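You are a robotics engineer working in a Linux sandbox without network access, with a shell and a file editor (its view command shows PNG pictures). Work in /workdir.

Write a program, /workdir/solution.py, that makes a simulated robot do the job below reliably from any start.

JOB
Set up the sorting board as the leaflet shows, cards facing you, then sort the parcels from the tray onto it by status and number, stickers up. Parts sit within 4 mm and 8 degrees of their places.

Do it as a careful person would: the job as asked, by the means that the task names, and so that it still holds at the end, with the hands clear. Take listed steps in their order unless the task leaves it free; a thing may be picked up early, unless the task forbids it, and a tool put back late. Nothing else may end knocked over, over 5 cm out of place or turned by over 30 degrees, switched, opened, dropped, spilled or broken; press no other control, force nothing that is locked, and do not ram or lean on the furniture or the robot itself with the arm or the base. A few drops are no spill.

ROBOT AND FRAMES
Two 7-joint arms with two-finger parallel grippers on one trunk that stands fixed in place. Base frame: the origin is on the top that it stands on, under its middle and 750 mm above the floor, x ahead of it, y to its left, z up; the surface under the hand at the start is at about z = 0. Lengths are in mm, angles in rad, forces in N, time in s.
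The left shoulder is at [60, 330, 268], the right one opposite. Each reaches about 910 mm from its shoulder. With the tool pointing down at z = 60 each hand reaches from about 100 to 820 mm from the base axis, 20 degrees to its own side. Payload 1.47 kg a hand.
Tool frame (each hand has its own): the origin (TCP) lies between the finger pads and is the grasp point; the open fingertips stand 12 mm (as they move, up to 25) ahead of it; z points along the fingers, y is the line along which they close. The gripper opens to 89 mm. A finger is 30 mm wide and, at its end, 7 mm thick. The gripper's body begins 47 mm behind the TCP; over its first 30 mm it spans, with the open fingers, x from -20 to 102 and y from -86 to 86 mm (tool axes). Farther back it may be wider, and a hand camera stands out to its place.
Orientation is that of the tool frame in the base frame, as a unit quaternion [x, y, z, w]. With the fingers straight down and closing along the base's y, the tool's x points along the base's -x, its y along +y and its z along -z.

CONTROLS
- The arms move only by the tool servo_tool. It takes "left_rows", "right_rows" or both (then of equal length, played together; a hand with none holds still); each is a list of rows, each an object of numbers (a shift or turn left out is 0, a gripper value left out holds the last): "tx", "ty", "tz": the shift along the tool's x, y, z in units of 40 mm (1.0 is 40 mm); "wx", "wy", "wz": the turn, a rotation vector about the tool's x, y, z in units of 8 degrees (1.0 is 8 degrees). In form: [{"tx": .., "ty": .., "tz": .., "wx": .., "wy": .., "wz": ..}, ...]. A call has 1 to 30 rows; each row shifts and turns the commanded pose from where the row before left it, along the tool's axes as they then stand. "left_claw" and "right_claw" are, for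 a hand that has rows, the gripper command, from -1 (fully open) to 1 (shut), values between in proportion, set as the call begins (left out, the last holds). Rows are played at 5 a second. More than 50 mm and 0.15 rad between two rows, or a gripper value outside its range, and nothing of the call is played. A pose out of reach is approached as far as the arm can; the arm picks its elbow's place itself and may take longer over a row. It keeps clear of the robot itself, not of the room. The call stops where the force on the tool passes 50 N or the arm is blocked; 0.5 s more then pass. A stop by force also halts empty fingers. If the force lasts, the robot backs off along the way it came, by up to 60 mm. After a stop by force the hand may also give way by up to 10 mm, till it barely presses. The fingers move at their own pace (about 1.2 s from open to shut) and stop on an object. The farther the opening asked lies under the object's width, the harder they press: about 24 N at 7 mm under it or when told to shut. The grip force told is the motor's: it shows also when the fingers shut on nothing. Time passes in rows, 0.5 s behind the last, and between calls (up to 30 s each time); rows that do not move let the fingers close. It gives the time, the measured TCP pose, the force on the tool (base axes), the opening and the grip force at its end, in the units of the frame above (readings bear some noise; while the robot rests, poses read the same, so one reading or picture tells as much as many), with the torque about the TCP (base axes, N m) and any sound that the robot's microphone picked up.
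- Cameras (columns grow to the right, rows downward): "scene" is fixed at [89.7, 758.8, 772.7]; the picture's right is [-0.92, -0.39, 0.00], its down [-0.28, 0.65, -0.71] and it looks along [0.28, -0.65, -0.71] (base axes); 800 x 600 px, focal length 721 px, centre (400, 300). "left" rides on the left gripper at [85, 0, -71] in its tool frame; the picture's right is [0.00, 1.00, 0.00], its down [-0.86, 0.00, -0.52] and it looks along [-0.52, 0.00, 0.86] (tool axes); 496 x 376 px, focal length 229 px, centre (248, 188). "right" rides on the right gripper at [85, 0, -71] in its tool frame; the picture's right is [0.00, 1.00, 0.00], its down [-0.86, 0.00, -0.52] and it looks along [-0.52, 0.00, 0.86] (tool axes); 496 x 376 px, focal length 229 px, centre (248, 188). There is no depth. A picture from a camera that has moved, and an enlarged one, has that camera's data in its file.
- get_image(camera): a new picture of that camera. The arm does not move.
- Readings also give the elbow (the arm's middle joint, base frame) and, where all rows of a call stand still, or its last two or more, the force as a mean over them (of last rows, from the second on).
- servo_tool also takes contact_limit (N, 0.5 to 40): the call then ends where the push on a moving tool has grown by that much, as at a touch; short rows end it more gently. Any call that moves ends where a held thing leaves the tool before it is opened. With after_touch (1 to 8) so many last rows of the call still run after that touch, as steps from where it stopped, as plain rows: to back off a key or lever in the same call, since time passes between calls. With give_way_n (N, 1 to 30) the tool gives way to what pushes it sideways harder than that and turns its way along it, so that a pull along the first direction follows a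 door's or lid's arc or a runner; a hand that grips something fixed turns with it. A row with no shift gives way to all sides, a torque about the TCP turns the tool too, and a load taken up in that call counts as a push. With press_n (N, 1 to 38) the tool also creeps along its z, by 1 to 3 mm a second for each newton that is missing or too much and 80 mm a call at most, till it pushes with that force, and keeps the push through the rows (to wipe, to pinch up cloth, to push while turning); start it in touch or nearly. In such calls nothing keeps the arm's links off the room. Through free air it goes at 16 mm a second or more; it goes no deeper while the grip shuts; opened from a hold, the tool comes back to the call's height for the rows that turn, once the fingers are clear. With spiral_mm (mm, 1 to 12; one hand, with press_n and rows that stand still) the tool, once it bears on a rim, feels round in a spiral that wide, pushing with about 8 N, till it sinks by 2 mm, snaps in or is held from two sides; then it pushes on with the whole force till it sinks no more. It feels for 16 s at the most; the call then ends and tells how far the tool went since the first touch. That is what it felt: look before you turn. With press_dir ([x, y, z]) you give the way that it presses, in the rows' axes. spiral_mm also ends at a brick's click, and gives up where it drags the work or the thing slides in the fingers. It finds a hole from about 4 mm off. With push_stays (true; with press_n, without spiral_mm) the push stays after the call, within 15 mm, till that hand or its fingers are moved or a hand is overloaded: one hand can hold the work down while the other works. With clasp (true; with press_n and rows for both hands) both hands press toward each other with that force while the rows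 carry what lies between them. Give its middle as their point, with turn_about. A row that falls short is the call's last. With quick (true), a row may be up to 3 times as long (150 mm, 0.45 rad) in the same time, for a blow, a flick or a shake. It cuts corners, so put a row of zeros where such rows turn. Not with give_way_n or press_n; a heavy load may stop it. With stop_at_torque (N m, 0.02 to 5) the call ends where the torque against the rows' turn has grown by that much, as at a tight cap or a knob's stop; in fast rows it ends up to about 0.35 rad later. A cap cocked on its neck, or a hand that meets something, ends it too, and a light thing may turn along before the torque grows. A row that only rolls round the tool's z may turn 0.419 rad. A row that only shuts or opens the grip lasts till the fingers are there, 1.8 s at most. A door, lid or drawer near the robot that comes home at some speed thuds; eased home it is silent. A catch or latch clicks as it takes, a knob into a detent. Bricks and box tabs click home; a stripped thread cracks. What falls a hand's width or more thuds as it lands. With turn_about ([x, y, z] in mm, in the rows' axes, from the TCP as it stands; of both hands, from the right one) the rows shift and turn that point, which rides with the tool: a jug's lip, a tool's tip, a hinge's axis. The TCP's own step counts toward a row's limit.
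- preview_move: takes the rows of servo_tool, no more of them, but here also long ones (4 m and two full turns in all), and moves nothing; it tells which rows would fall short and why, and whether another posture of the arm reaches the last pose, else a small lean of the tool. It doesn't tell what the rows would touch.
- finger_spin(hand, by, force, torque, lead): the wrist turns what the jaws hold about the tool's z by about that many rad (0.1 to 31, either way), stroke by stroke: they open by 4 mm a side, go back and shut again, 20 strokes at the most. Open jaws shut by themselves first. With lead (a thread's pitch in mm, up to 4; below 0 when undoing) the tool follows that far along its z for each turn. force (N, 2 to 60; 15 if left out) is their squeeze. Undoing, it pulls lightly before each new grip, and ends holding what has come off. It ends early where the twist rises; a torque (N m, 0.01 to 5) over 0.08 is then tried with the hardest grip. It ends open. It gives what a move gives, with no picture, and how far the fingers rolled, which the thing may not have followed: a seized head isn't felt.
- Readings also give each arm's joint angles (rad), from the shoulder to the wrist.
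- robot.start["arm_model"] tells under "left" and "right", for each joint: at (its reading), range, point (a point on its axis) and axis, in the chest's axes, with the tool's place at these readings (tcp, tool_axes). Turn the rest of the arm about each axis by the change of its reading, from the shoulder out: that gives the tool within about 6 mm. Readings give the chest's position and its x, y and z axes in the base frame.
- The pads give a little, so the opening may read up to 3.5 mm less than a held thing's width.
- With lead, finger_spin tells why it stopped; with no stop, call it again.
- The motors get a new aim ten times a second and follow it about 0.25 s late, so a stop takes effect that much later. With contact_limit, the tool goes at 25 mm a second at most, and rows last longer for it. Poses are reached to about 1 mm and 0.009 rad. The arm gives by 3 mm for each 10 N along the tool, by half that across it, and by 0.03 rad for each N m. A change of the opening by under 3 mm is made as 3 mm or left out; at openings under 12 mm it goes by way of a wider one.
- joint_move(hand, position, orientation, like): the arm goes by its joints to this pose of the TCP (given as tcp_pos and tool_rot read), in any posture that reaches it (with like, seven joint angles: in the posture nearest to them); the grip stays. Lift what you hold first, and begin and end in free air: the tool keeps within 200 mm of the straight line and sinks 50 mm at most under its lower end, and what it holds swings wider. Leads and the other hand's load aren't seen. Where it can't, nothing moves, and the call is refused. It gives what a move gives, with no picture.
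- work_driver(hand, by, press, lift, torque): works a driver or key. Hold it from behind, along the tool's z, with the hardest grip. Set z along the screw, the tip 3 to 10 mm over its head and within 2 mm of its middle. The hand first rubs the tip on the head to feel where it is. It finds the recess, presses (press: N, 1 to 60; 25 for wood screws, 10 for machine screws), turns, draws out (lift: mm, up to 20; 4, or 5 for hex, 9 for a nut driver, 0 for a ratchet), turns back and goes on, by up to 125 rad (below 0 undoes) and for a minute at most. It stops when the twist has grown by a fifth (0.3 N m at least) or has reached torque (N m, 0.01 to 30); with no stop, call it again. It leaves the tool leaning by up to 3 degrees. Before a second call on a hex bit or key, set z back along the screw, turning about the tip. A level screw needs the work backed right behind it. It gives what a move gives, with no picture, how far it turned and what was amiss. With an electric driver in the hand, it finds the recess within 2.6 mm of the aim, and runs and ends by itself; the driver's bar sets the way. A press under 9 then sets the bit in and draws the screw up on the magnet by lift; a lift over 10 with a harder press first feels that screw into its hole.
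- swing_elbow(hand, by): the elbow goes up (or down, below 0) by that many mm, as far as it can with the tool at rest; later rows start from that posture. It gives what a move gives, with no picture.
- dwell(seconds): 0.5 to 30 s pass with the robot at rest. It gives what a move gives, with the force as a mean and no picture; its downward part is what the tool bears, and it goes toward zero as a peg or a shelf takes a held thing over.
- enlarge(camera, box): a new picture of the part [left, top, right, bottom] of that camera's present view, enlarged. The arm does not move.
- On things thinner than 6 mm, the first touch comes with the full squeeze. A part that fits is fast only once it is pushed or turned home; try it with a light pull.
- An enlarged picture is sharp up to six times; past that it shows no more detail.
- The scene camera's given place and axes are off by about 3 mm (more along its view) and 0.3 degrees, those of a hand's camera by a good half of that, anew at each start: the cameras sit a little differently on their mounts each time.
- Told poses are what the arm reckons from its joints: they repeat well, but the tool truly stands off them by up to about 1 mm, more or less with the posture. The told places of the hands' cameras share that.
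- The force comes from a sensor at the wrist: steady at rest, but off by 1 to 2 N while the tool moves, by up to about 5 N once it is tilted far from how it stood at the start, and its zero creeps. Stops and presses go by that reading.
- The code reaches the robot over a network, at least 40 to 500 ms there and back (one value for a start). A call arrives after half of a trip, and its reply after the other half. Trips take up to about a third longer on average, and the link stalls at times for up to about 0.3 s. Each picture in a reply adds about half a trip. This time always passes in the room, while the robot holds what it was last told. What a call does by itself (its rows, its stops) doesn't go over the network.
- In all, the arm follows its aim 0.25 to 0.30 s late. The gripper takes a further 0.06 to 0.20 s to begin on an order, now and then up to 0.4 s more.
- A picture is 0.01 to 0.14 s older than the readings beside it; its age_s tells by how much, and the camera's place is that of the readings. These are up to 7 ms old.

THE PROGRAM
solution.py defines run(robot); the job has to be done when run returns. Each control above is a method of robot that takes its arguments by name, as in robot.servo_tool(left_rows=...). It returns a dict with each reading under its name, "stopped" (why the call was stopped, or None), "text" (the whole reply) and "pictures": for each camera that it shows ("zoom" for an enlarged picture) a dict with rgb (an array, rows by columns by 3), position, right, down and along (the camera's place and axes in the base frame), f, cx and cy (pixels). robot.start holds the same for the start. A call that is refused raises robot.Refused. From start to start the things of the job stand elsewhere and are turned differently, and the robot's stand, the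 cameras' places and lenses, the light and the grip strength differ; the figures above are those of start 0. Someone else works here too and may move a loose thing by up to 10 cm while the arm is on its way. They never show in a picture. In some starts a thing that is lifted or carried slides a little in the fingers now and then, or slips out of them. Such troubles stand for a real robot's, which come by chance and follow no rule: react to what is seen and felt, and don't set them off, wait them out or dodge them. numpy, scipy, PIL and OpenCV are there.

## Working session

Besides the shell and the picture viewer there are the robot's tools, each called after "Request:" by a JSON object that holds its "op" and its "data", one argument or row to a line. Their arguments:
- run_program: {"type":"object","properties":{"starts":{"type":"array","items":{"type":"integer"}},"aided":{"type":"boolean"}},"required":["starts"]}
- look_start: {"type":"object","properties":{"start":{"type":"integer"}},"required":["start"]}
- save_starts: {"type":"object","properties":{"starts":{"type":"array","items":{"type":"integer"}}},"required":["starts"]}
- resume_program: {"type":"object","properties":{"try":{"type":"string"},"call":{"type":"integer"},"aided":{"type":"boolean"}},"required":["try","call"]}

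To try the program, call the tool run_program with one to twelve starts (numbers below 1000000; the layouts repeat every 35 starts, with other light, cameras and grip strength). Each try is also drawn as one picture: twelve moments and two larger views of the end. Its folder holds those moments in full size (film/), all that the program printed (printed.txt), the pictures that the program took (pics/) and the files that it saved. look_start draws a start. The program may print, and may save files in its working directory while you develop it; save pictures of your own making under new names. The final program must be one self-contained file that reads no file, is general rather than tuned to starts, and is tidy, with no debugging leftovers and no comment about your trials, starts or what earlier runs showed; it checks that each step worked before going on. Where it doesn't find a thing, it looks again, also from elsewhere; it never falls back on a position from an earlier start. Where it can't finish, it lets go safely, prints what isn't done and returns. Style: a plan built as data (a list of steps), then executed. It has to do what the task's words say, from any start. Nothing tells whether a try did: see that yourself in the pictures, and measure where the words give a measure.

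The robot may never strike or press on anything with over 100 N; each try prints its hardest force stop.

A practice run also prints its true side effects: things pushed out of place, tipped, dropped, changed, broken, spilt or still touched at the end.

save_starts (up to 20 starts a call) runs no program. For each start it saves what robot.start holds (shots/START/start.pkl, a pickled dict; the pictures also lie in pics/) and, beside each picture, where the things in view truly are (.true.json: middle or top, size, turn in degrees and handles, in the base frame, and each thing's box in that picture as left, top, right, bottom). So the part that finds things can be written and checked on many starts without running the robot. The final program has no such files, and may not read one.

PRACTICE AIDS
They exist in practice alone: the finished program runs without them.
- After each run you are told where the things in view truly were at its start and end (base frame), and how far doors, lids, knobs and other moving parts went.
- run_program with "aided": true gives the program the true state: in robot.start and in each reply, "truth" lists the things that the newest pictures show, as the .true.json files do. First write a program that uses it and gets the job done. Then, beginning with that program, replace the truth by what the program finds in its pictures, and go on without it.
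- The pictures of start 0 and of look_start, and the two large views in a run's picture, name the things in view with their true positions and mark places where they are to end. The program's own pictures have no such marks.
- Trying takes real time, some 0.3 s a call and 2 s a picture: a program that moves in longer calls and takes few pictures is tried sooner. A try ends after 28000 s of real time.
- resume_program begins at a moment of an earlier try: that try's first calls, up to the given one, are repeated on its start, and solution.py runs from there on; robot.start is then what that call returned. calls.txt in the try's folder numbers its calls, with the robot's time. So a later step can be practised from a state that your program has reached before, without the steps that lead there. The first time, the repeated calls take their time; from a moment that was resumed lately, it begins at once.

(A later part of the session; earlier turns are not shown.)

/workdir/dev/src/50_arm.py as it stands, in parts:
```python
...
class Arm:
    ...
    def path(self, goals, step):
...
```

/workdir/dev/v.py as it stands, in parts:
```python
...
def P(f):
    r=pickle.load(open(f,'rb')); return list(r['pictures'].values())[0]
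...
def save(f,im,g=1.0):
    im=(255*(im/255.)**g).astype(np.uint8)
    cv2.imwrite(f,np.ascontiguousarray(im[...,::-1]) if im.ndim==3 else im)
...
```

```bash
cd /workdir; cat runs/010_start29/log.txt | sed 's/  */ /g'
```

```text
l [380. 330. 360.] 0 [0.7 0.3] None [ 0.46 -0.57 -0.33 2.15 -0.18 1.53 0.19] [-37. 397. 541.] 5.7 []
r [ 380. -330. 360.] 0 [1.1 0.1] None [-0.01 -0.53 0.01 2.15 0. 1.51 -0. ] [ -42. -328. 548.] 12.9 []
l [213. 293. 125.] 0 [82.6 8.7] None [-0.04 -1.7 0.26 3.16 0.28 1.29 -0.04] [-236. 305. 282.] 15.7 ['left hand out of reach, approached as far as the arm can: row 6 (row 6: joint 4 at its end (1 is at the shoulder); short by 11.0 mm and 0.017 rad)']
l [249. 293. 130.] 0 [1.6 0.6] None [-0.08 -1.06 0.32 3.06 0.32 1.14 -0.06] [-170. 295. 454.] 17.4 []
l [249. 293. 72.] 0 [2.1 0.6] None [ 1.04 -1.44 -1.18 3.08 -1.16 1.46 0.97] [-44. 603. 327.] 20.1 []
every row is in reach
l [300. 100. 130.] 0 [2.8 0.4] None [ 1.99 -0.83 -1.18 2.6 -0.85 1.12 1.43] [187. 495. 480.] 22.7 []
l [380. 330. 360.] 0 [1.4 0.4] None [ 1.65 -1.19 -0.76 2.05 -0.78 2.01 0.91] [116. 585. 412.] 26.2 []
l [213. 343. 125.] 0 [71.7 7.7] None [ 0.63 -2.02 -0.55 3.16 -0.78 1.66 0.58] [-153. 519. 182.] 31.4 ['left hand out of reach, approached as far as the arm can: row 7 (row 7: joint 2, 4 at its end (1 is at the shoulder); short by 35.0 mm and 0.07 rad)']
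l [249. 343. 130.] 0 [0.7 0. ] None [ 0.79 -1.47 -0.88 3. -0.87 1.56 0.69] [-113. 564. 331.] 33.1 []
l [249. 343. 72.] 0 [1.3 0.1] None [ 0.72 -1.4 -1.14 3.1 -1.14 1.41 0.68] [-122. 554. 341.] 34.5 []
every row is in reach
l [300. 100. 130.] 0 [1.3 0.3] None [ 1.79 -0.59 -1.03 2.63 -0.62 0.95 1.25] [135. 456. 527.] 37.5 []
l [380. 330. 360.] 0 [1.4 0.3] None [ 1.48 -1.06 -0.77 2.08 -0.69 1.89 0.8 ] [ 76. 569. 445.] 41.0 []
l [163. 293. 125.] 0 [94.9 9.1] None [-0.17 -2. 0.33 3.16 0.39 1.6 -0.16] [-221. 265. 193.] 45.8 ['left hand out of reach, approached as far as the arm can: row 7 (row 7: joint 2, 4 at its end (1 is at the shoulder); short by 24.0 mm and 0.035 rad)']
l [199. 293. 130.] 0 [22.9 6.7] None [-0.15 -1.69 0.42 3.16 0.44 1.56 -0.16] [-230. 264. 282.] 47.2 ["left hand out of reach, approached as far as the arm can: row 3 (row 3: the arm would meet the robot's body; short by 22.0 mm and 0.122 rad)"]
l [199. 293. 72.] 0 [79.4 6.8] None [-0.15 -1.69 0.42 3.16 0.44 1.56 -0.16] [-230. 264. 281.] 48.1 ["left hand out of reach, approached as far as the arm can: row 1 (row 1: the arm would meet the robot's body; short by 40.0 mm and 0.052 rad)"]
left hand would fall short: row 1 (row 1: the arm would meet the robot's body; short by 40.0 mm and 0.0 rad; another posture of the arm reaches the last pose)
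l [300. 100. 130.] 0 [217.9 6.8] None [-0.15 -1.69 0.42 3.16 0.44 1.56 -0.16] [-230. 264. 281.] 49.1 ["left hand out of reach, approached as far as the arm can: row 1 (row 1: the arm would meet the robot's body; short by 23.0 mm and 0.122 rad)"]
l [380. 330. 360.] 0 [0.6 0.2] None [-0.51 -0.58 0.36 2.15 0.19 1.54 -0.21] [-35. 256. 540.] 51.9 []
l [163. 343. 125.] 0 [97.5 9.6] None [ 0.21 -1.94 -0.21 3.16 -0.28 1.55 0.2 ] [-223. 401. 209.] 55.5 ["left hand out of reach, approached as far as the arm can: row 7 (row 7: the arm would meet the robot's body; short by 27.0 mm and 0.052 rad)"]
l [199. 343. 130.] 0 [0.9 0.2] None [ 0.34 -1.57 -0.49 3.16 -0.5 1.56 0.35] [-208. 451. 314.] 57.2 []
l [199. 343. 72.] 0 [27.5 0.3] None [ 0.74 -2.02 -1.03 3.16 -1.03 2.01 0.76] [-113. 550. 166.] 59.1 ['left hand out of reach, approached as far as the arm can: row 2 (row 2: joint 2, 4 at its end (1 is at the shoulder); short by 27.0 mm and 0.0 rad)']
left hand would fall short: row 1 (row 1: joint 2, 4 at its end (1 is at the shoulder); short by 38.0 mm and 0.0 rad; another posture of the arm reaches the last pose)
l [300. 100. 130.] 0 [1.4 0.2] None [ 1.96 -0.79 -1.16 2.61 -0.82 1.09 1.41] [178. 490. 489.] 61.9 []
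l [380. 330. 360.] 0 [1.5 0.2] None [ 1.62 -1.17 -0.76 2.06 -0.76 1.99 0.89] [108. 583. 417.] 66.2 []
l [163. 371. 125.] 0 [95.8 9.3] None [ 0.13 -1.97 -0.32 3.16 -0.37 1.58 0.12] [-225. 384. 201.] 71.1 ['left hand out of reach, approached as far as the arm can: row 7 (row 7: joint 4 at its end (1 is at the shoulder); short by 24.0 mm and 0.035 rad)']
l [199. 371. 130.] 0 [0.9 0.4] None [ 0.12 -1.52 -0.47 3.16 -0.48 1.51 0.13] [-226. 388. 329.] 72.8 []
l [199. 371. 72.] 0 [20.7 0.6] None [ 0.55 -2.02 -1.12 3.16 -1.1 2.01 0.57] [-149. 513. 162.] 73.9 ['left hand out of reach, approached as far as the arm can: row 2 (row 2: joint 2, 4 at its end (1 is at the shoulder); short by 21.0 mm and 0.0 rad)']
left hand would fall short: row 1 (row 1: joint 2, 4 at its end (1 is at the shoulder); short by 37.0 mm and 0.0 rad; another posture of the arm reaches the last pose)
l [300. 100. 130.] 0 [1.9 0.5] None [ 1.89 -0.67 -1.11 2.62 -0.72 1. 1.33] [156. 470. 512.] 77.6 []
l [380. 330. 360.] 0 [2.1 0.5] None [ 1.56 -1.11 -0.76 2.08 -0.73 1.94 0.85] [ 92. 576. 432.] 81.2 []
l [163. 421. 125.] 0 [86.9 8.1] None [-0.09 -2.03 -0.55 3.16 -0.5 1.61 -0.08] [-224. 330. 179.] 86.1 ['left hand out of reach, approached as far as the arm can: row 7 (row 7: joint 2, 4 at its end (1 is at the shoulder); short by 14.0 mm and 0.017 rad)']
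l [199. 421. 130.] 0 [1.5 0.7] None [ 0.03 -1.43 -0.66 3.08 -0.66 1.48 0. ] [-223. 371. 351.] 88.5 []
l [199. 421. 72.] 0 [1.5 0.6] None [ 0.17 -1.66 -1.17 3.16 -1.17 1.66 0.2 ] [-221. 427. 261.] 90.0 []
left hand would fall short: row 1 (row 1: joint 2, 4 at its end (1 is at the shoulder); short by 21.0 mm and 0.0 rad; another posture of the arm reaches the last pose)
l [300. 100. 130.] 0 [1.4 0.6] None [ 1.52 -0.42 -0.77 2.65 -0.39 0.85 1.07] [ 92. 418. 551.] 94.2 []
l [380. 330. 360.] 0 [1.3 0.5] None [ 1.29 -0.91 -0.75 2.1 -0.58 1.76 0.66] [ 37. 540. 478.] 97.6 []
r [520. 210. 160.] 90 [1.1 0.2] None [ 0.77 1.14 0.38 0.49 -0.35 1.54 -0.62] [ 252. -116. 346.] 104.1 []
r [530. 230. 160.] 90 [22. 0.2] None [ 0.78 1.17 0.37 0.44 -0.34 1.56 -0.63] [ 251. -113. 338.] 105.2 ['right hand out of reach, approached as far as the arm can: row 1 (row 1: the arm is stretched; short by 22.0 mm and 0.0 rad)']
r [500. 150. 160.] 90 [0.9 0.4] None [ 0.52 0.74 0.48 1.25 -0.34 1.23 -0.57] [ 250. -194. 452.] 106.8 []
r [110. 28. 120.] 90 [1.2 0.4] None [ 0.64 -0.28 0.8 2.58 0.29 0.77 -0.36] [ 1. -327. 560.] 110.1 []
r [85. 60. 90.] 90 [2. 0.4] None [ 0.58 -0.05 0.94 2.52 0.08 0.65 -0.12] [ 50. -286. 562.] 111.5 []
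```

```bash
cd /workdir && ls dev dev/src && cat dev/src/*.py
```

```text
dev:
a.png
b.png
cal1.py
lib0.py
list.py
m0.png
m12.png
m18.png
m6.png
meas1.py
meas2.py
mont.py
src
t1.py
t_reach.py
t_survey.py
v.py

dev/src:
00_head.py
05_const.py
10_geom.py
20_view.py
30_board.py
50_arm.py
"""Sets up the sorting board and sorts the parcels onto it."""

from dataclasses import dataclass, replace
from itertools import product

import cv2
import numpy as np
from scipy.ndimage import gaussian_filter1d
from scipy.optimize import least_squares
from scipy.spatial.transform import Rotation


# ---------------------------------------------------------------- the kit (mm)

# The board's frame lies under its middle, with x toward the card rail.
MAT_Z = 12.0
BOX = (77.0, 59.0)
ROW_X = (72.0, -12.0, -96.0)
LANE_Y = (150.0, 50.0, -50.0, -150.0)
STICKER = (27.0, 41.0)
HUES = {"yellow": 47, "blue": 215, "green": 135, "red": 0}


# ---------------------------------------------------------------- poses

def frame(x=0.0, y=0.0, z=0.0, yaw=0.0, pitch=0.0, roll=0.0):
    """A pose as a 4 x 4 matrix, from mm and degrees."""
    pose = np.eye(4)
    pose[:3, :3] = Rotation.from_euler("ZYX", [yaw, pitch, roll], degrees=True).as_matrix()
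    pose[:3, 3] = x, y, z
    return pose


def inverse(pose):
    return np.linalg.inv(pose)


def apply(pose, points):
    return np.asarray(points, float) @ pose[:3, :3].T + pose[:3, 3]


def yaw_of(pose):
    """The heading of a pose, taken from its y axis so that pitch leaves it alone."""
    return np.degrees(np.arctan2(-pose[0, 1], pose[1, 1]))


def tilt_of(pose):
    return np.degrees(np.arccos(np.clip(pose[2, 2], -1, 1)))


def wrap(degrees):
    return (degrees + 180) % 360 - 180


def gap(a, b):
    """How far two poses lie apart: mm and degrees."""
    turn = Rotation.from_matrix(a[:3, :3].T @ b[:3, :3]).magnitude()
    return np.linalg.norm(a[:3, 3] - b[:3, 3]), np.degrees(turn)


def at_height(pose, z):
    return frame(z=z - pose[2, 3]) @ pose


def grid(xs, ys, z=0.0):
    return np.stack(np.broadcast_arrays(np.asarray(xs)[:, None], np.asarray(ys)[None, :], z), -1)


# ---------------------------------------------------------------- pictures

@dataclass
class View:
    """A picture with the pose (axes right, down, along) and the lens of its camera."""
    rgb: np.ndarray
    pose: np.ndarray
    f: float
    centre: np.ndarray

    @classmethod
    def of(cls, picture, mount=np.eye(4)):
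        pose = frame(*picture["position"])
        axes = np.column_stack([picture["right"], picture["down"], picture["along"]])
        pose[:3, :3] = Rotation.from_matrix(axes).as_matrix()
        rgb = np.asarray(picture["rgb"], np.float32)
        return cls(rgb, pose @ mount, picture["f"], np.array([picture["cx"], picture["cy"]]))

    @property
    def origin(self):
        return self.pose[:3, 3]

    def project(self, points):
        local = apply(inverse(self.pose), points)
        return self.centre + self.f * local[..., :2] / np.maximum(local[..., 2:], 1.0)

    def sample(self, points):
        """The colours seen toward these points; NaN outside the picture."""
        pixels = np.clip(self.project(points) - 0.5, -99, 9999).astype(np.float32)
        flat = pixels.reshape(len(pixels), -1, 2)
        colours = cv2.remap(self.rgb, flat, None, cv2.INTER_LINEAR, borderValue=(np.nan,) * 3)
        return colours.reshape(*pixels.shape[:-1], 3)

    def cast(self, points, plane):
        """Where the lines of sight through these points meet the xy plane of a pose."""
        rays = np.asarray(points) - self.origin
        return self.origin + rays * ((plane[:3, 3] - self.origin) @ plane[:3, 2] / (rays @ plane[:3, 2]))[..., None]


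class Chart:
    """A view redrawn to scale on the xy plane of a pose: rows run along x, columns along y."""

    def __init__(self, view, plane, half_x, half_y, pitch):
        self.plane, self.pitch, self.corner = plane, pitch, -np.array([half_x, half_y], float)
        points = grid(np.arange(-half_x, half_x + 1e-6, pitch), np.arange(-half_y, half_y + 1e-6, pitch))
        colours = view.sample(apply(plane, points))
        self.seen = np.isfinite(colours[..., 0])
        self.rgb = np.nan_to_num(colours)

    def pose_at(self, row, column, yaw=0.0):
        return self.plane @ frame(*(self.corner + self.pitch * np.array([row, column])), yaw=yaw)

    def blobs(self, mask, least_area):
        """Each patch of a mask as a rectangle: pose (x lengthwise), length, width, how full it is."""
        for contour in cv2.findContours(mask.astype(np.uint8), cv2.RETR_LIST, cv2.CHAIN_APPROX_SIMPLE)[0]:
            if -cv2.contourArea(contour, oriented=True) * self.pitch ** 2 < least_area:
                continue
            corners = cv2.boxPoints(cv2.minAreaRect(contour))[:, ::-1]
            short, long = sorted((corners[1] - corners[0], corners[2] - corners[1]), key=np.linalg.norm)
            length, width = np.linalg.norm(long), np.linalg.norm(short)
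            pose = self.pose_at(*corners.mean(0), np.degrees(np.arctan2(long[1], long[0])))
            full = cv2.contourArea(cv2.convexHull(contour)) / (length * width)
            yield pose, (length + 1) * self.pitch, (width + 1) * self.pitch, full


def paleness(rgb):
    """High on white and pastel, low on dark or strong colours; light and shade only add to it."""
    return np.log(rgb.min(-1) + 12)


@dataclass
class Lines:
    """Short pieces of straight line on a thing: middles, directions across and along."""
    points: np.ndarray
    across: np.ndarray
    along: np.ndarray

    @classmethod
    def rectangle(cls, length, width, spacing, margin):
        """The outline of a rectangle, with the cross directions pointing outward."""
        pieces = []
        for (out, side, half, span), sign in product(((0, 1, length / 2, width), (1, 0, width / 2, length)), (-1, 1)):
            across, along = sign * np.eye(3)[out], np.eye(3)[side]
            end = max(span / 2 - margin, 0.5)
            pieces += [(across * half + along * at, across, along)
                       for at in np.linspace(-end, end, max(3, int(2 * end / spacing) + 1))]
        return cls(*map(np.array, zip(*pieces)))

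    @classmethod
    def join(cls, many):
        return cls(*(np.concatenate(arrays) for arrays in zip(*((m.points, m.across, m.along) for m in many))))

    def moved(self, pose):
        return Lines(apply(pose, self.points), self.across @ pose[:3, :3].T, self.along @ pose[:3, :3].T)

    def __getitem__(self, chosen):
        return Lines(self.points[chosen], self.across[chosen], self.along[chosen])

    def __len__(self):
        return len(self.points)


@dataclass
class Sighting:
    """Pieces of line on a thing, and the lines of sight along which a camera saw them."""
    lines: Lines
    camera: np.ndarray
    rays: np.ndarray

    def misses(self, pose, mount=np.eye(4)):
        """By how many mm each line of sight passes its line, were the thing at this pose."""
        camera = inverse(pose) @ self.camera @ mount
        normals = np.cross(self.rays @ camera[:3, :3].T, self.lines.along)
        return ((self.lines.points - camera[:3, 3]) * normals).sum(1) / np.linalg.norm(normals, axis=1)


PROBE_STEP = 0.1


def probe(view, pose, lines, reach, run, score):
    """Searches across each piece of line, up to `reach` mm, for the place that scores best above 0."""
    offsets = np.arange(-reach - 3, reach + 3.01, PROBE_STEP)
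    placed = lines.moved(pose)
    across = placed.points[:, None] + offsets[:, None] * placed.across[:, None]
    strips = across[:, :, None] + np.linspace(-run / 2, run / 2, 7)[:, None] * placed.along[:, None, None]
    scores = np.nan_to_num(score(view.sample(strips).mean(2)), nan=-1)
    scores[:, np.abs(offsets) > reach] = -1
    rows, best = np.arange(len(lines)), scores.argmax(1)
    found = (scores[rows, best] > 0) & (scores[rows, best - 1] > -1) & (scores[rows, best + 1] > -1)
    return Sighting(lines[found], view.pose, apply(inverse(view.pose), across[rows, best][found]))


def smoothed(profiles, mm, order=0):
    return gaussian_filter1d(profiles, mm / PROBE_STEP, axis=1, order=order, truncate=3) / PROBE_STEP ** order


def beside(profiles, mm):
    return np.roll(profiles, -round(mm / PROBE_STEP), axis=1)


def white_line(colours):
    level = smoothed(np.log(colours.mean(-1) + 5), 0.5)
    before, after = beside(level, -2.5), beside(level, 2.5)
    height = level - (before + after) / 2
    return np.where(np.abs(before - after) < 0.7 * height, height - 0.1, -0.5)


def falling(feature, least):
    """Scores the edge where a feature of the colour falls off outward by at least so much a mm."""
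    return lambda colours: -smoothed(feature(colours), 0.4, order=1) - least


def refit(pose, sightings, slack):
    """The pose that suits the sightings; slack says how freely x, y, z, yaw, pitch and roll may change."""
    slack = np.asarray(slack, float)

    def errors(change):
        moved = pose @ frame(*(change * slack))
        return np.concatenate([s.misses(moved) for s in sightings] + [0.1 * change])

    change = least_squares(errors, np.zeros(6), loss="soft_l1", f_scale=0.2, max_nfev=30).x
    change = least_squares(errors, change, loss="cauchy", f_scale=0.2, max_nfev=30).x
    return pose @ frame(*(change * slack))


def agreeing(sighting, pose, within=0.5):
    return sighting.lines[np.abs(sighting.misses(pose)) < within]


# ---------------------------------------------------------------- finding the board

PRINT = Lines.join([Lines.rectangle(*BOX, 10, 9).moved(frame(x, y, MAT_Z)) for x in ROW_X for y in LANE_Y])


def fit_board(view, board, reaches=(2.5, 1.0)):
    """The board as this view shows it, and the sighting of the printed lines that bear it out."""
    for reach in reaches:
        sighting = probe(view, board, PRINT, reach, 8, white_line)
        board = refit(board, [sighting], (5, 5, 1, 1, 0.1, 0.1))
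    good = np.abs(sighting.misses(board)) < 0.4
    return board, Sighting(sighting.lines[good], sighting.camera, sighting.rays[good])


def search_board(view):
    """Looks for the printed boxes anywhere and at any heading; None if they aren't there."""
    chart = Chart(view, frame(350, 0, MAT_Z), 450, 650, 1.0)
    thin = cv2.morphologyEx(cv2.GaussianBlur(paleness(chart.rgb), (0, 0), 0.8), cv2.MORPH_TOPHAT, np.ones((6, 6)))
    grey = np.ptp(chart.rgb, axis=2) < 0.3 * chart.rgb.max(2)
    marks = cv2.GaussianBlur(np.clip(thin * grey, 0, 0.25), (0, 0), 2.0)[::3, ::3]
    guesses = []
    for yaw in np.arange(0, 180, 1.5):
        stencil = np.zeros((481, 481), np.float32)
        lines = PRINT.moved(frame(240, 240, yaw=yaw) @ frame(-ROW_X[1]))
        for a, b in zip(lines.points - 6 * lines.along, lines.points + 6 * lines.along):
            cv2.line(stencil, (round(a[1]), round(a[0])), (round(b[1]), round(b[0])), 1.0, 3)
        stencil = cv2.GaussianBlur(stencil, (0, 0), 1.5)[::3, ::3]
        stencil -= cv2.GaussianBlur(stencil, (0, 0), 4)
        _, score, _, (column, row) = cv2.minMaxLoc(cv2.filter2D(marks, -1, stencil / np.linalg.norm(stencil)))
        guesses.append((score, chart.pose_at(row, column, yaw) @ frame(-ROW_X[1], 0, -MAT_Z)))
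    board, sighting = fit_board(view, max(guesses, key=lambda guess: guess[0])[1], (3.4, 2.5, 1.0))
    if len(sighting.lines) < 0.4 * len(PRINT):
        return None
    turned = board @ frame(2 * ROW_X[1], yaw=180)
    return max((board, turned), key=lambda pose: numbering_match(view, pose))


def numbering_match(view, board):
    """How well the boxes read 1, 2, 3 from the card rail on, were the board at this pose."""
    return sum(digit_scores(paleness(Chart(view, board @ frame(x, y, MAT_Z), 24, 20, 0.5).rgb))[row]
               for row, x in enumerate(ROW_X) for y in LANE_Y)


# ---------------------------------------------------------------- arms

# A hand's pose is kept upright: z out of the back of the hand, x toward its camera.
FLIP = frame(roll=180)
CAMERA_IN_HAND = np.array([85.0, 0.0, 71.0])
FULL_OPENING = 89.0


class Arm:
    def __init__(self, rig, side):
        self.rig, self.side = rig, side
        self.sign = 1 if side == "left" else -1
        self.shoulder = np.array([60.0, 330.0 * self.sign, 268.0])
        self.aim = self.pose

    def reading(self, name):
        return self.rig.state[f"{self.side}_{name}"]

    @property
    def pose(self):
        tool = frame(*self.reading("tcp_pos"))
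        tool[:3, :3] = Rotation.from_quat(self.reading("tool_rot")).as_matrix()
        return tool @ FLIP

    def bearing(self, pose):
        x, y, _ = pose[:3, 3] - self.shoulder
        return np.degrees(np.arctan2(y, x))

    def twist(self, pose):
        return wrap(yaw_of(pose) - self.bearing(pose))

    def path(self, goals, step):
        poses, start = [], self.aim
        wrist = self.sign * np.degrees(self.reading("joint angles")[6])
        twist = wrist + wrap(self.twist(start) - wrist)
        for goal in goals:
            turn = self.twist(goal) - twist + self.bearing(goal) - self.bearing(start)
            lean = Rotation.from_matrix((inverse(frame(yaw=turn) @ start) @ goal)[:3, :3]).as_rotvec()
            shift = goal[:3, 3] - start[:3, 3]
            count = int(max(np.linalg.norm(shift) / step, (abs(turn) + np.degrees(np.linalg.norm(lean))) / 8.4)) + 1
            for share in np.arange(1, count + 1) / count:
                pose = frame(yaw=turn * share) @ start
                pose[:3, :3] = pose[:3, :3] @ Rotation.from_rotvec(lean * share).as_matrix()
                pose[:3, 3] = start[:3, 3] + shift * share
                poses.append(pose)
            start, twist = goal, self.twist(goal)
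        return poses

    def move(self, *goals, step=40.0, settle=0, **options):
        poses = self.path(goals, step) + [goals[-1]] * settle
        for first in range(0, len(poses), 30):
            rows = []
            for pose in poses[first:first + 30]:
                change = inverse(self.aim @ FLIP) @ pose @ FLIP
                values = [*change[:3, 3] / 40, *Rotation.from_matrix(change[:3, :3]).as_rotvec(degrees=True) / 8]
                rows.append(dict(zip(("tx", "ty", "tz", "wx", "wy", "wz"), map(float, values))))
                self.aim = pose
            self.rig.state = self.rig.robot.servo_tool(**{f"{self.side}_rows": rows}, **options)
```

```bash
cd /workdir && cat dev/v.py dev/t_survey.py dev/t1.py && ls runs
```

```text
import pickle,numpy as np,cv2,json
def P(f):
    r=pickle.load(open(f,'rb')); return list(r['pictures'].values())[0]
def proj(p,X):
    d=np.asarray(X,float)-p['position']; z=d@p['along']
    return np.stack([p['cx']+p['f']*(d@p['right'])/z,p['cy']+p['f']*(d@p['down'])/z],-1)
def ortho(p,x0,x1,y0,y1,z,s):
    # up = +x, right = -y
    xs=x1-(np.arange(int((x1-x0)*s))+.5)/s; ys=y1-(np.arange(int((y1-y0)*s))+.5)/s
    X=np.stack(np.broadcast_arrays(xs[:,None],ys[None,:],z),-1)
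    uv=(proj(p,X)-.5).astype(np.float32)
    return cv2.remap(p['rgb'],uv[...,0],uv[...,1],cv2.INTER_CUBIC)
def back(p,u,v,z):
    d=p['along']+p['right']*(u-p['cx'])/p['f']+p['down']*(v-p['cy'])/p['f']
    return p['position']+d*(z-p['position'][2])/d[2]
def save(f,im,g=1.0):
    im=(255*(im/255.)**g).astype(np.uint8)
    cv2.imwrite(f,np.ascontiguousarray(im[...,::-1]) if im.ndim==3 else im)
def quad(d,n):
    z=[P(f'{d}/{n}_{i}.pkl')['rgb'] for i in range(4)]
    return np.vstack([np.hstack(z[:2])[:297],np.hstack(z[2:])])[::-1,::-1]
import pickle
class Rig:
    def __init__(s,robot): s.robot=robot; s.state=robot.start
def eye(x,y,z,yaw=0,pitch=-31):
    return frame(x,y,z,yaw,pitch)@frame(*-CAMERA_IN_HAND)
def run(robot):
    log=open('log.txt','w')
    def print(*a): log.write(' '.join(map(str,a))+'\n'); log.flush()
    rig=Rig(robot); L,R=Arm(rig,'left'),Arm(rig,'right')
    T=robot.start['truth']; B=T[0]['centre']; D=T[3]['centre']; P=[t for t in T if t['name']=='small parcel']
    def go(a,*g):
        a.move(*g,settle=2); print(a.side,np.round(gap(a.pose,g[-1]),1),rig.state['stopped'],a.reading('joint angles'),a.reading('elbow'))
    def pic(a,name,box=None):
        r=robot.get_image(camera=a.side) if box is None else robot.enlarge(camera=a.side,box=box)
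        pickle.dump(dict(r,state={k:v for k,v in rig.state.items() if k!='pictures'}),open(name+'.pkl','wb'))
    def quad(a,name):
        pic(a,name)
        for i,bx in enumerate([[0,0,248,188],[248,0,496,188],[0,150,248,338],[248,150,496,338]]): pic(a,f'{name}_{i}',bx)
    for a in (L,R):
        go(a,at_height(a.aim,360),frame(380,330*a.sign,360))
        rig.state=robot.joint_move(hand=a.side,position=a.aim[:3,3].tolist(),orientation=Rotation.from_matrix((a.aim@FLIP)[:3,:3]).as_quat().tolist(),like=[0,-.53,0,2.15,0,1.52,0]);print(rig.state['t'],rig.state['stopped']); print(a.reading('joint angles'),a.reading('elbow'),np.round(gap(a.pose,a.aim),1))
    go(L,eye(430,350,480)); quad(L,'L')
    go(R,eye(400,-80,480)); quad(R,'RB')
    go(R,eye(470,D[1],400)); quad(R,'R')
    go(R,eye(D[0]+187,D[1],300)); pic(R,'cards',[124,94,372,282])
    go(R,eye(D[0]+187,D[1],260,yaw=90)); pic(R,'cards2')
    for i in (3,0):
        c=P[i]['centre']
        go(L,eye(c[0],c[1],230)); pic(L,f'P{i}',[166,126,330,250])
    go(L,frame(c[0],c[1],95)); pic(L,'hover')
    go(L,eye(c[0]-106,c[1]+39,230)); pic(L,'PM',[124,94,372,282])
import sys,glob,time; sys.path.insert(0,'dev')
from v import P,save
exec(''.join(open(f).read() for f in sorted(glob.glob('dev/src/*.py'))))
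# raw sticker candidates
ims=[];seen=[]
truth={(461,293):47,(249,449):40,(249,293):52,(461,371):45,(461,527):38,(355,449):50,(355,371):44,(355,527):36}
for f in [f'runs/005_start16/tray_{i}.pkl' for i in range(4)]+['runs/009_start8/P0.pkl','runs/009_start8/P3.pkl','runs/009_start8/PM.pkl','runs/009_start8/L_0.pkl']:
    v=View.of(P(f)); ch=Chart(v,frame(400,400,45),300,300,.5); pal=cv2.GaussianBlur(paleness(ch.rgb),(0,0),.7)
    for t in np.arange(3,5.6,.1):
        for pose,l,w,full in ch.blobs(pal>t,400):
            if 33<l<43 and 20<w<28 and full>.88 and all(gap(pose,s)[0]>15 for s in seen):
                seen.append(pose); pose=pose@frame(yaw=90)
                if pose[0,0]<0: pose=pose@frame(yaw=180)
                z=[z for k,z in truth.items() if np.hypot(k[0]-20-pose[0,3],k[1]-pose[1,3])<20]
                z=z[0] if z else 45.1
                pose[:3,3]=v.cast(pose[:3,3],frame(z=z))
                s=probe(v,pose,Lines.rectangle(w,l,3,5),1.5,3,falling(lambda c:c.min(-1),1))
                q=apply(inverse(pose),v.cast(apply(v.pose,s.rays),pose)); d=(q*s.lines.across).sum(1)
                e=[np.median(d[s.lines.across@a>.5]) for a in ([1,0,0],[-1,0,0],[0,1,0],[0,-1,0])]
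                print(f[-12:],np.round(pose[:3,3],1),round(yaw_of(pose),1),round(l,1),round(w,1),np.round([e[0]+e[1],e[2]+e[3]],2))
                c=Chart(v,pose@frame(20),44,32,.22).rgb[::-1,::-1]; c=c/np.percentile(c,99)*240
                ims.append(np.clip(c,0,255))
ims+= [ims[0]*0]*(12-len(ims))
save('dev/a.png',np.vstack([np.hstack(ims[:6]),np.hstack(ims[6:12])]))
002_start1
004_start16
005_start16
006_start46
007_start16
008_start0
008_start10
008_start14
008_start25
008_start3
008_start46
008_start6
008_start8
009_start10
009_start14
009_start25
009_start46
009_start6
009_start8
010_start29
```

```bash
cd /workdir && python3 -c "
import sys; sys.path.insert(0,'dev')
from v import *
import numpy as np
d='runs/009_start8'
ims=[P(f'{d}/{n}.pkl')['rgb'][::-1,::-1] for n in ['L','RB','R','cards','cards2','hover']]
save('dev/b.png',np.vstack([np.hstack(ims[:3]),np.hstack(ims[3:])]))
"; python3 dev/t1.py | head -3
```

```text
6/tray_0.pkl [233.4 292.1  52. ] -0.0 40.0 25.0 [23.1 38.2]
6/tray_0.pkl [343.  296.8  45.1] -0.0 38.0 23.5 [22.2 36.8]
6/tray_0.pkl [338. 371.  44.] -0.0 39.0 24.0 [23.  38.2]
```

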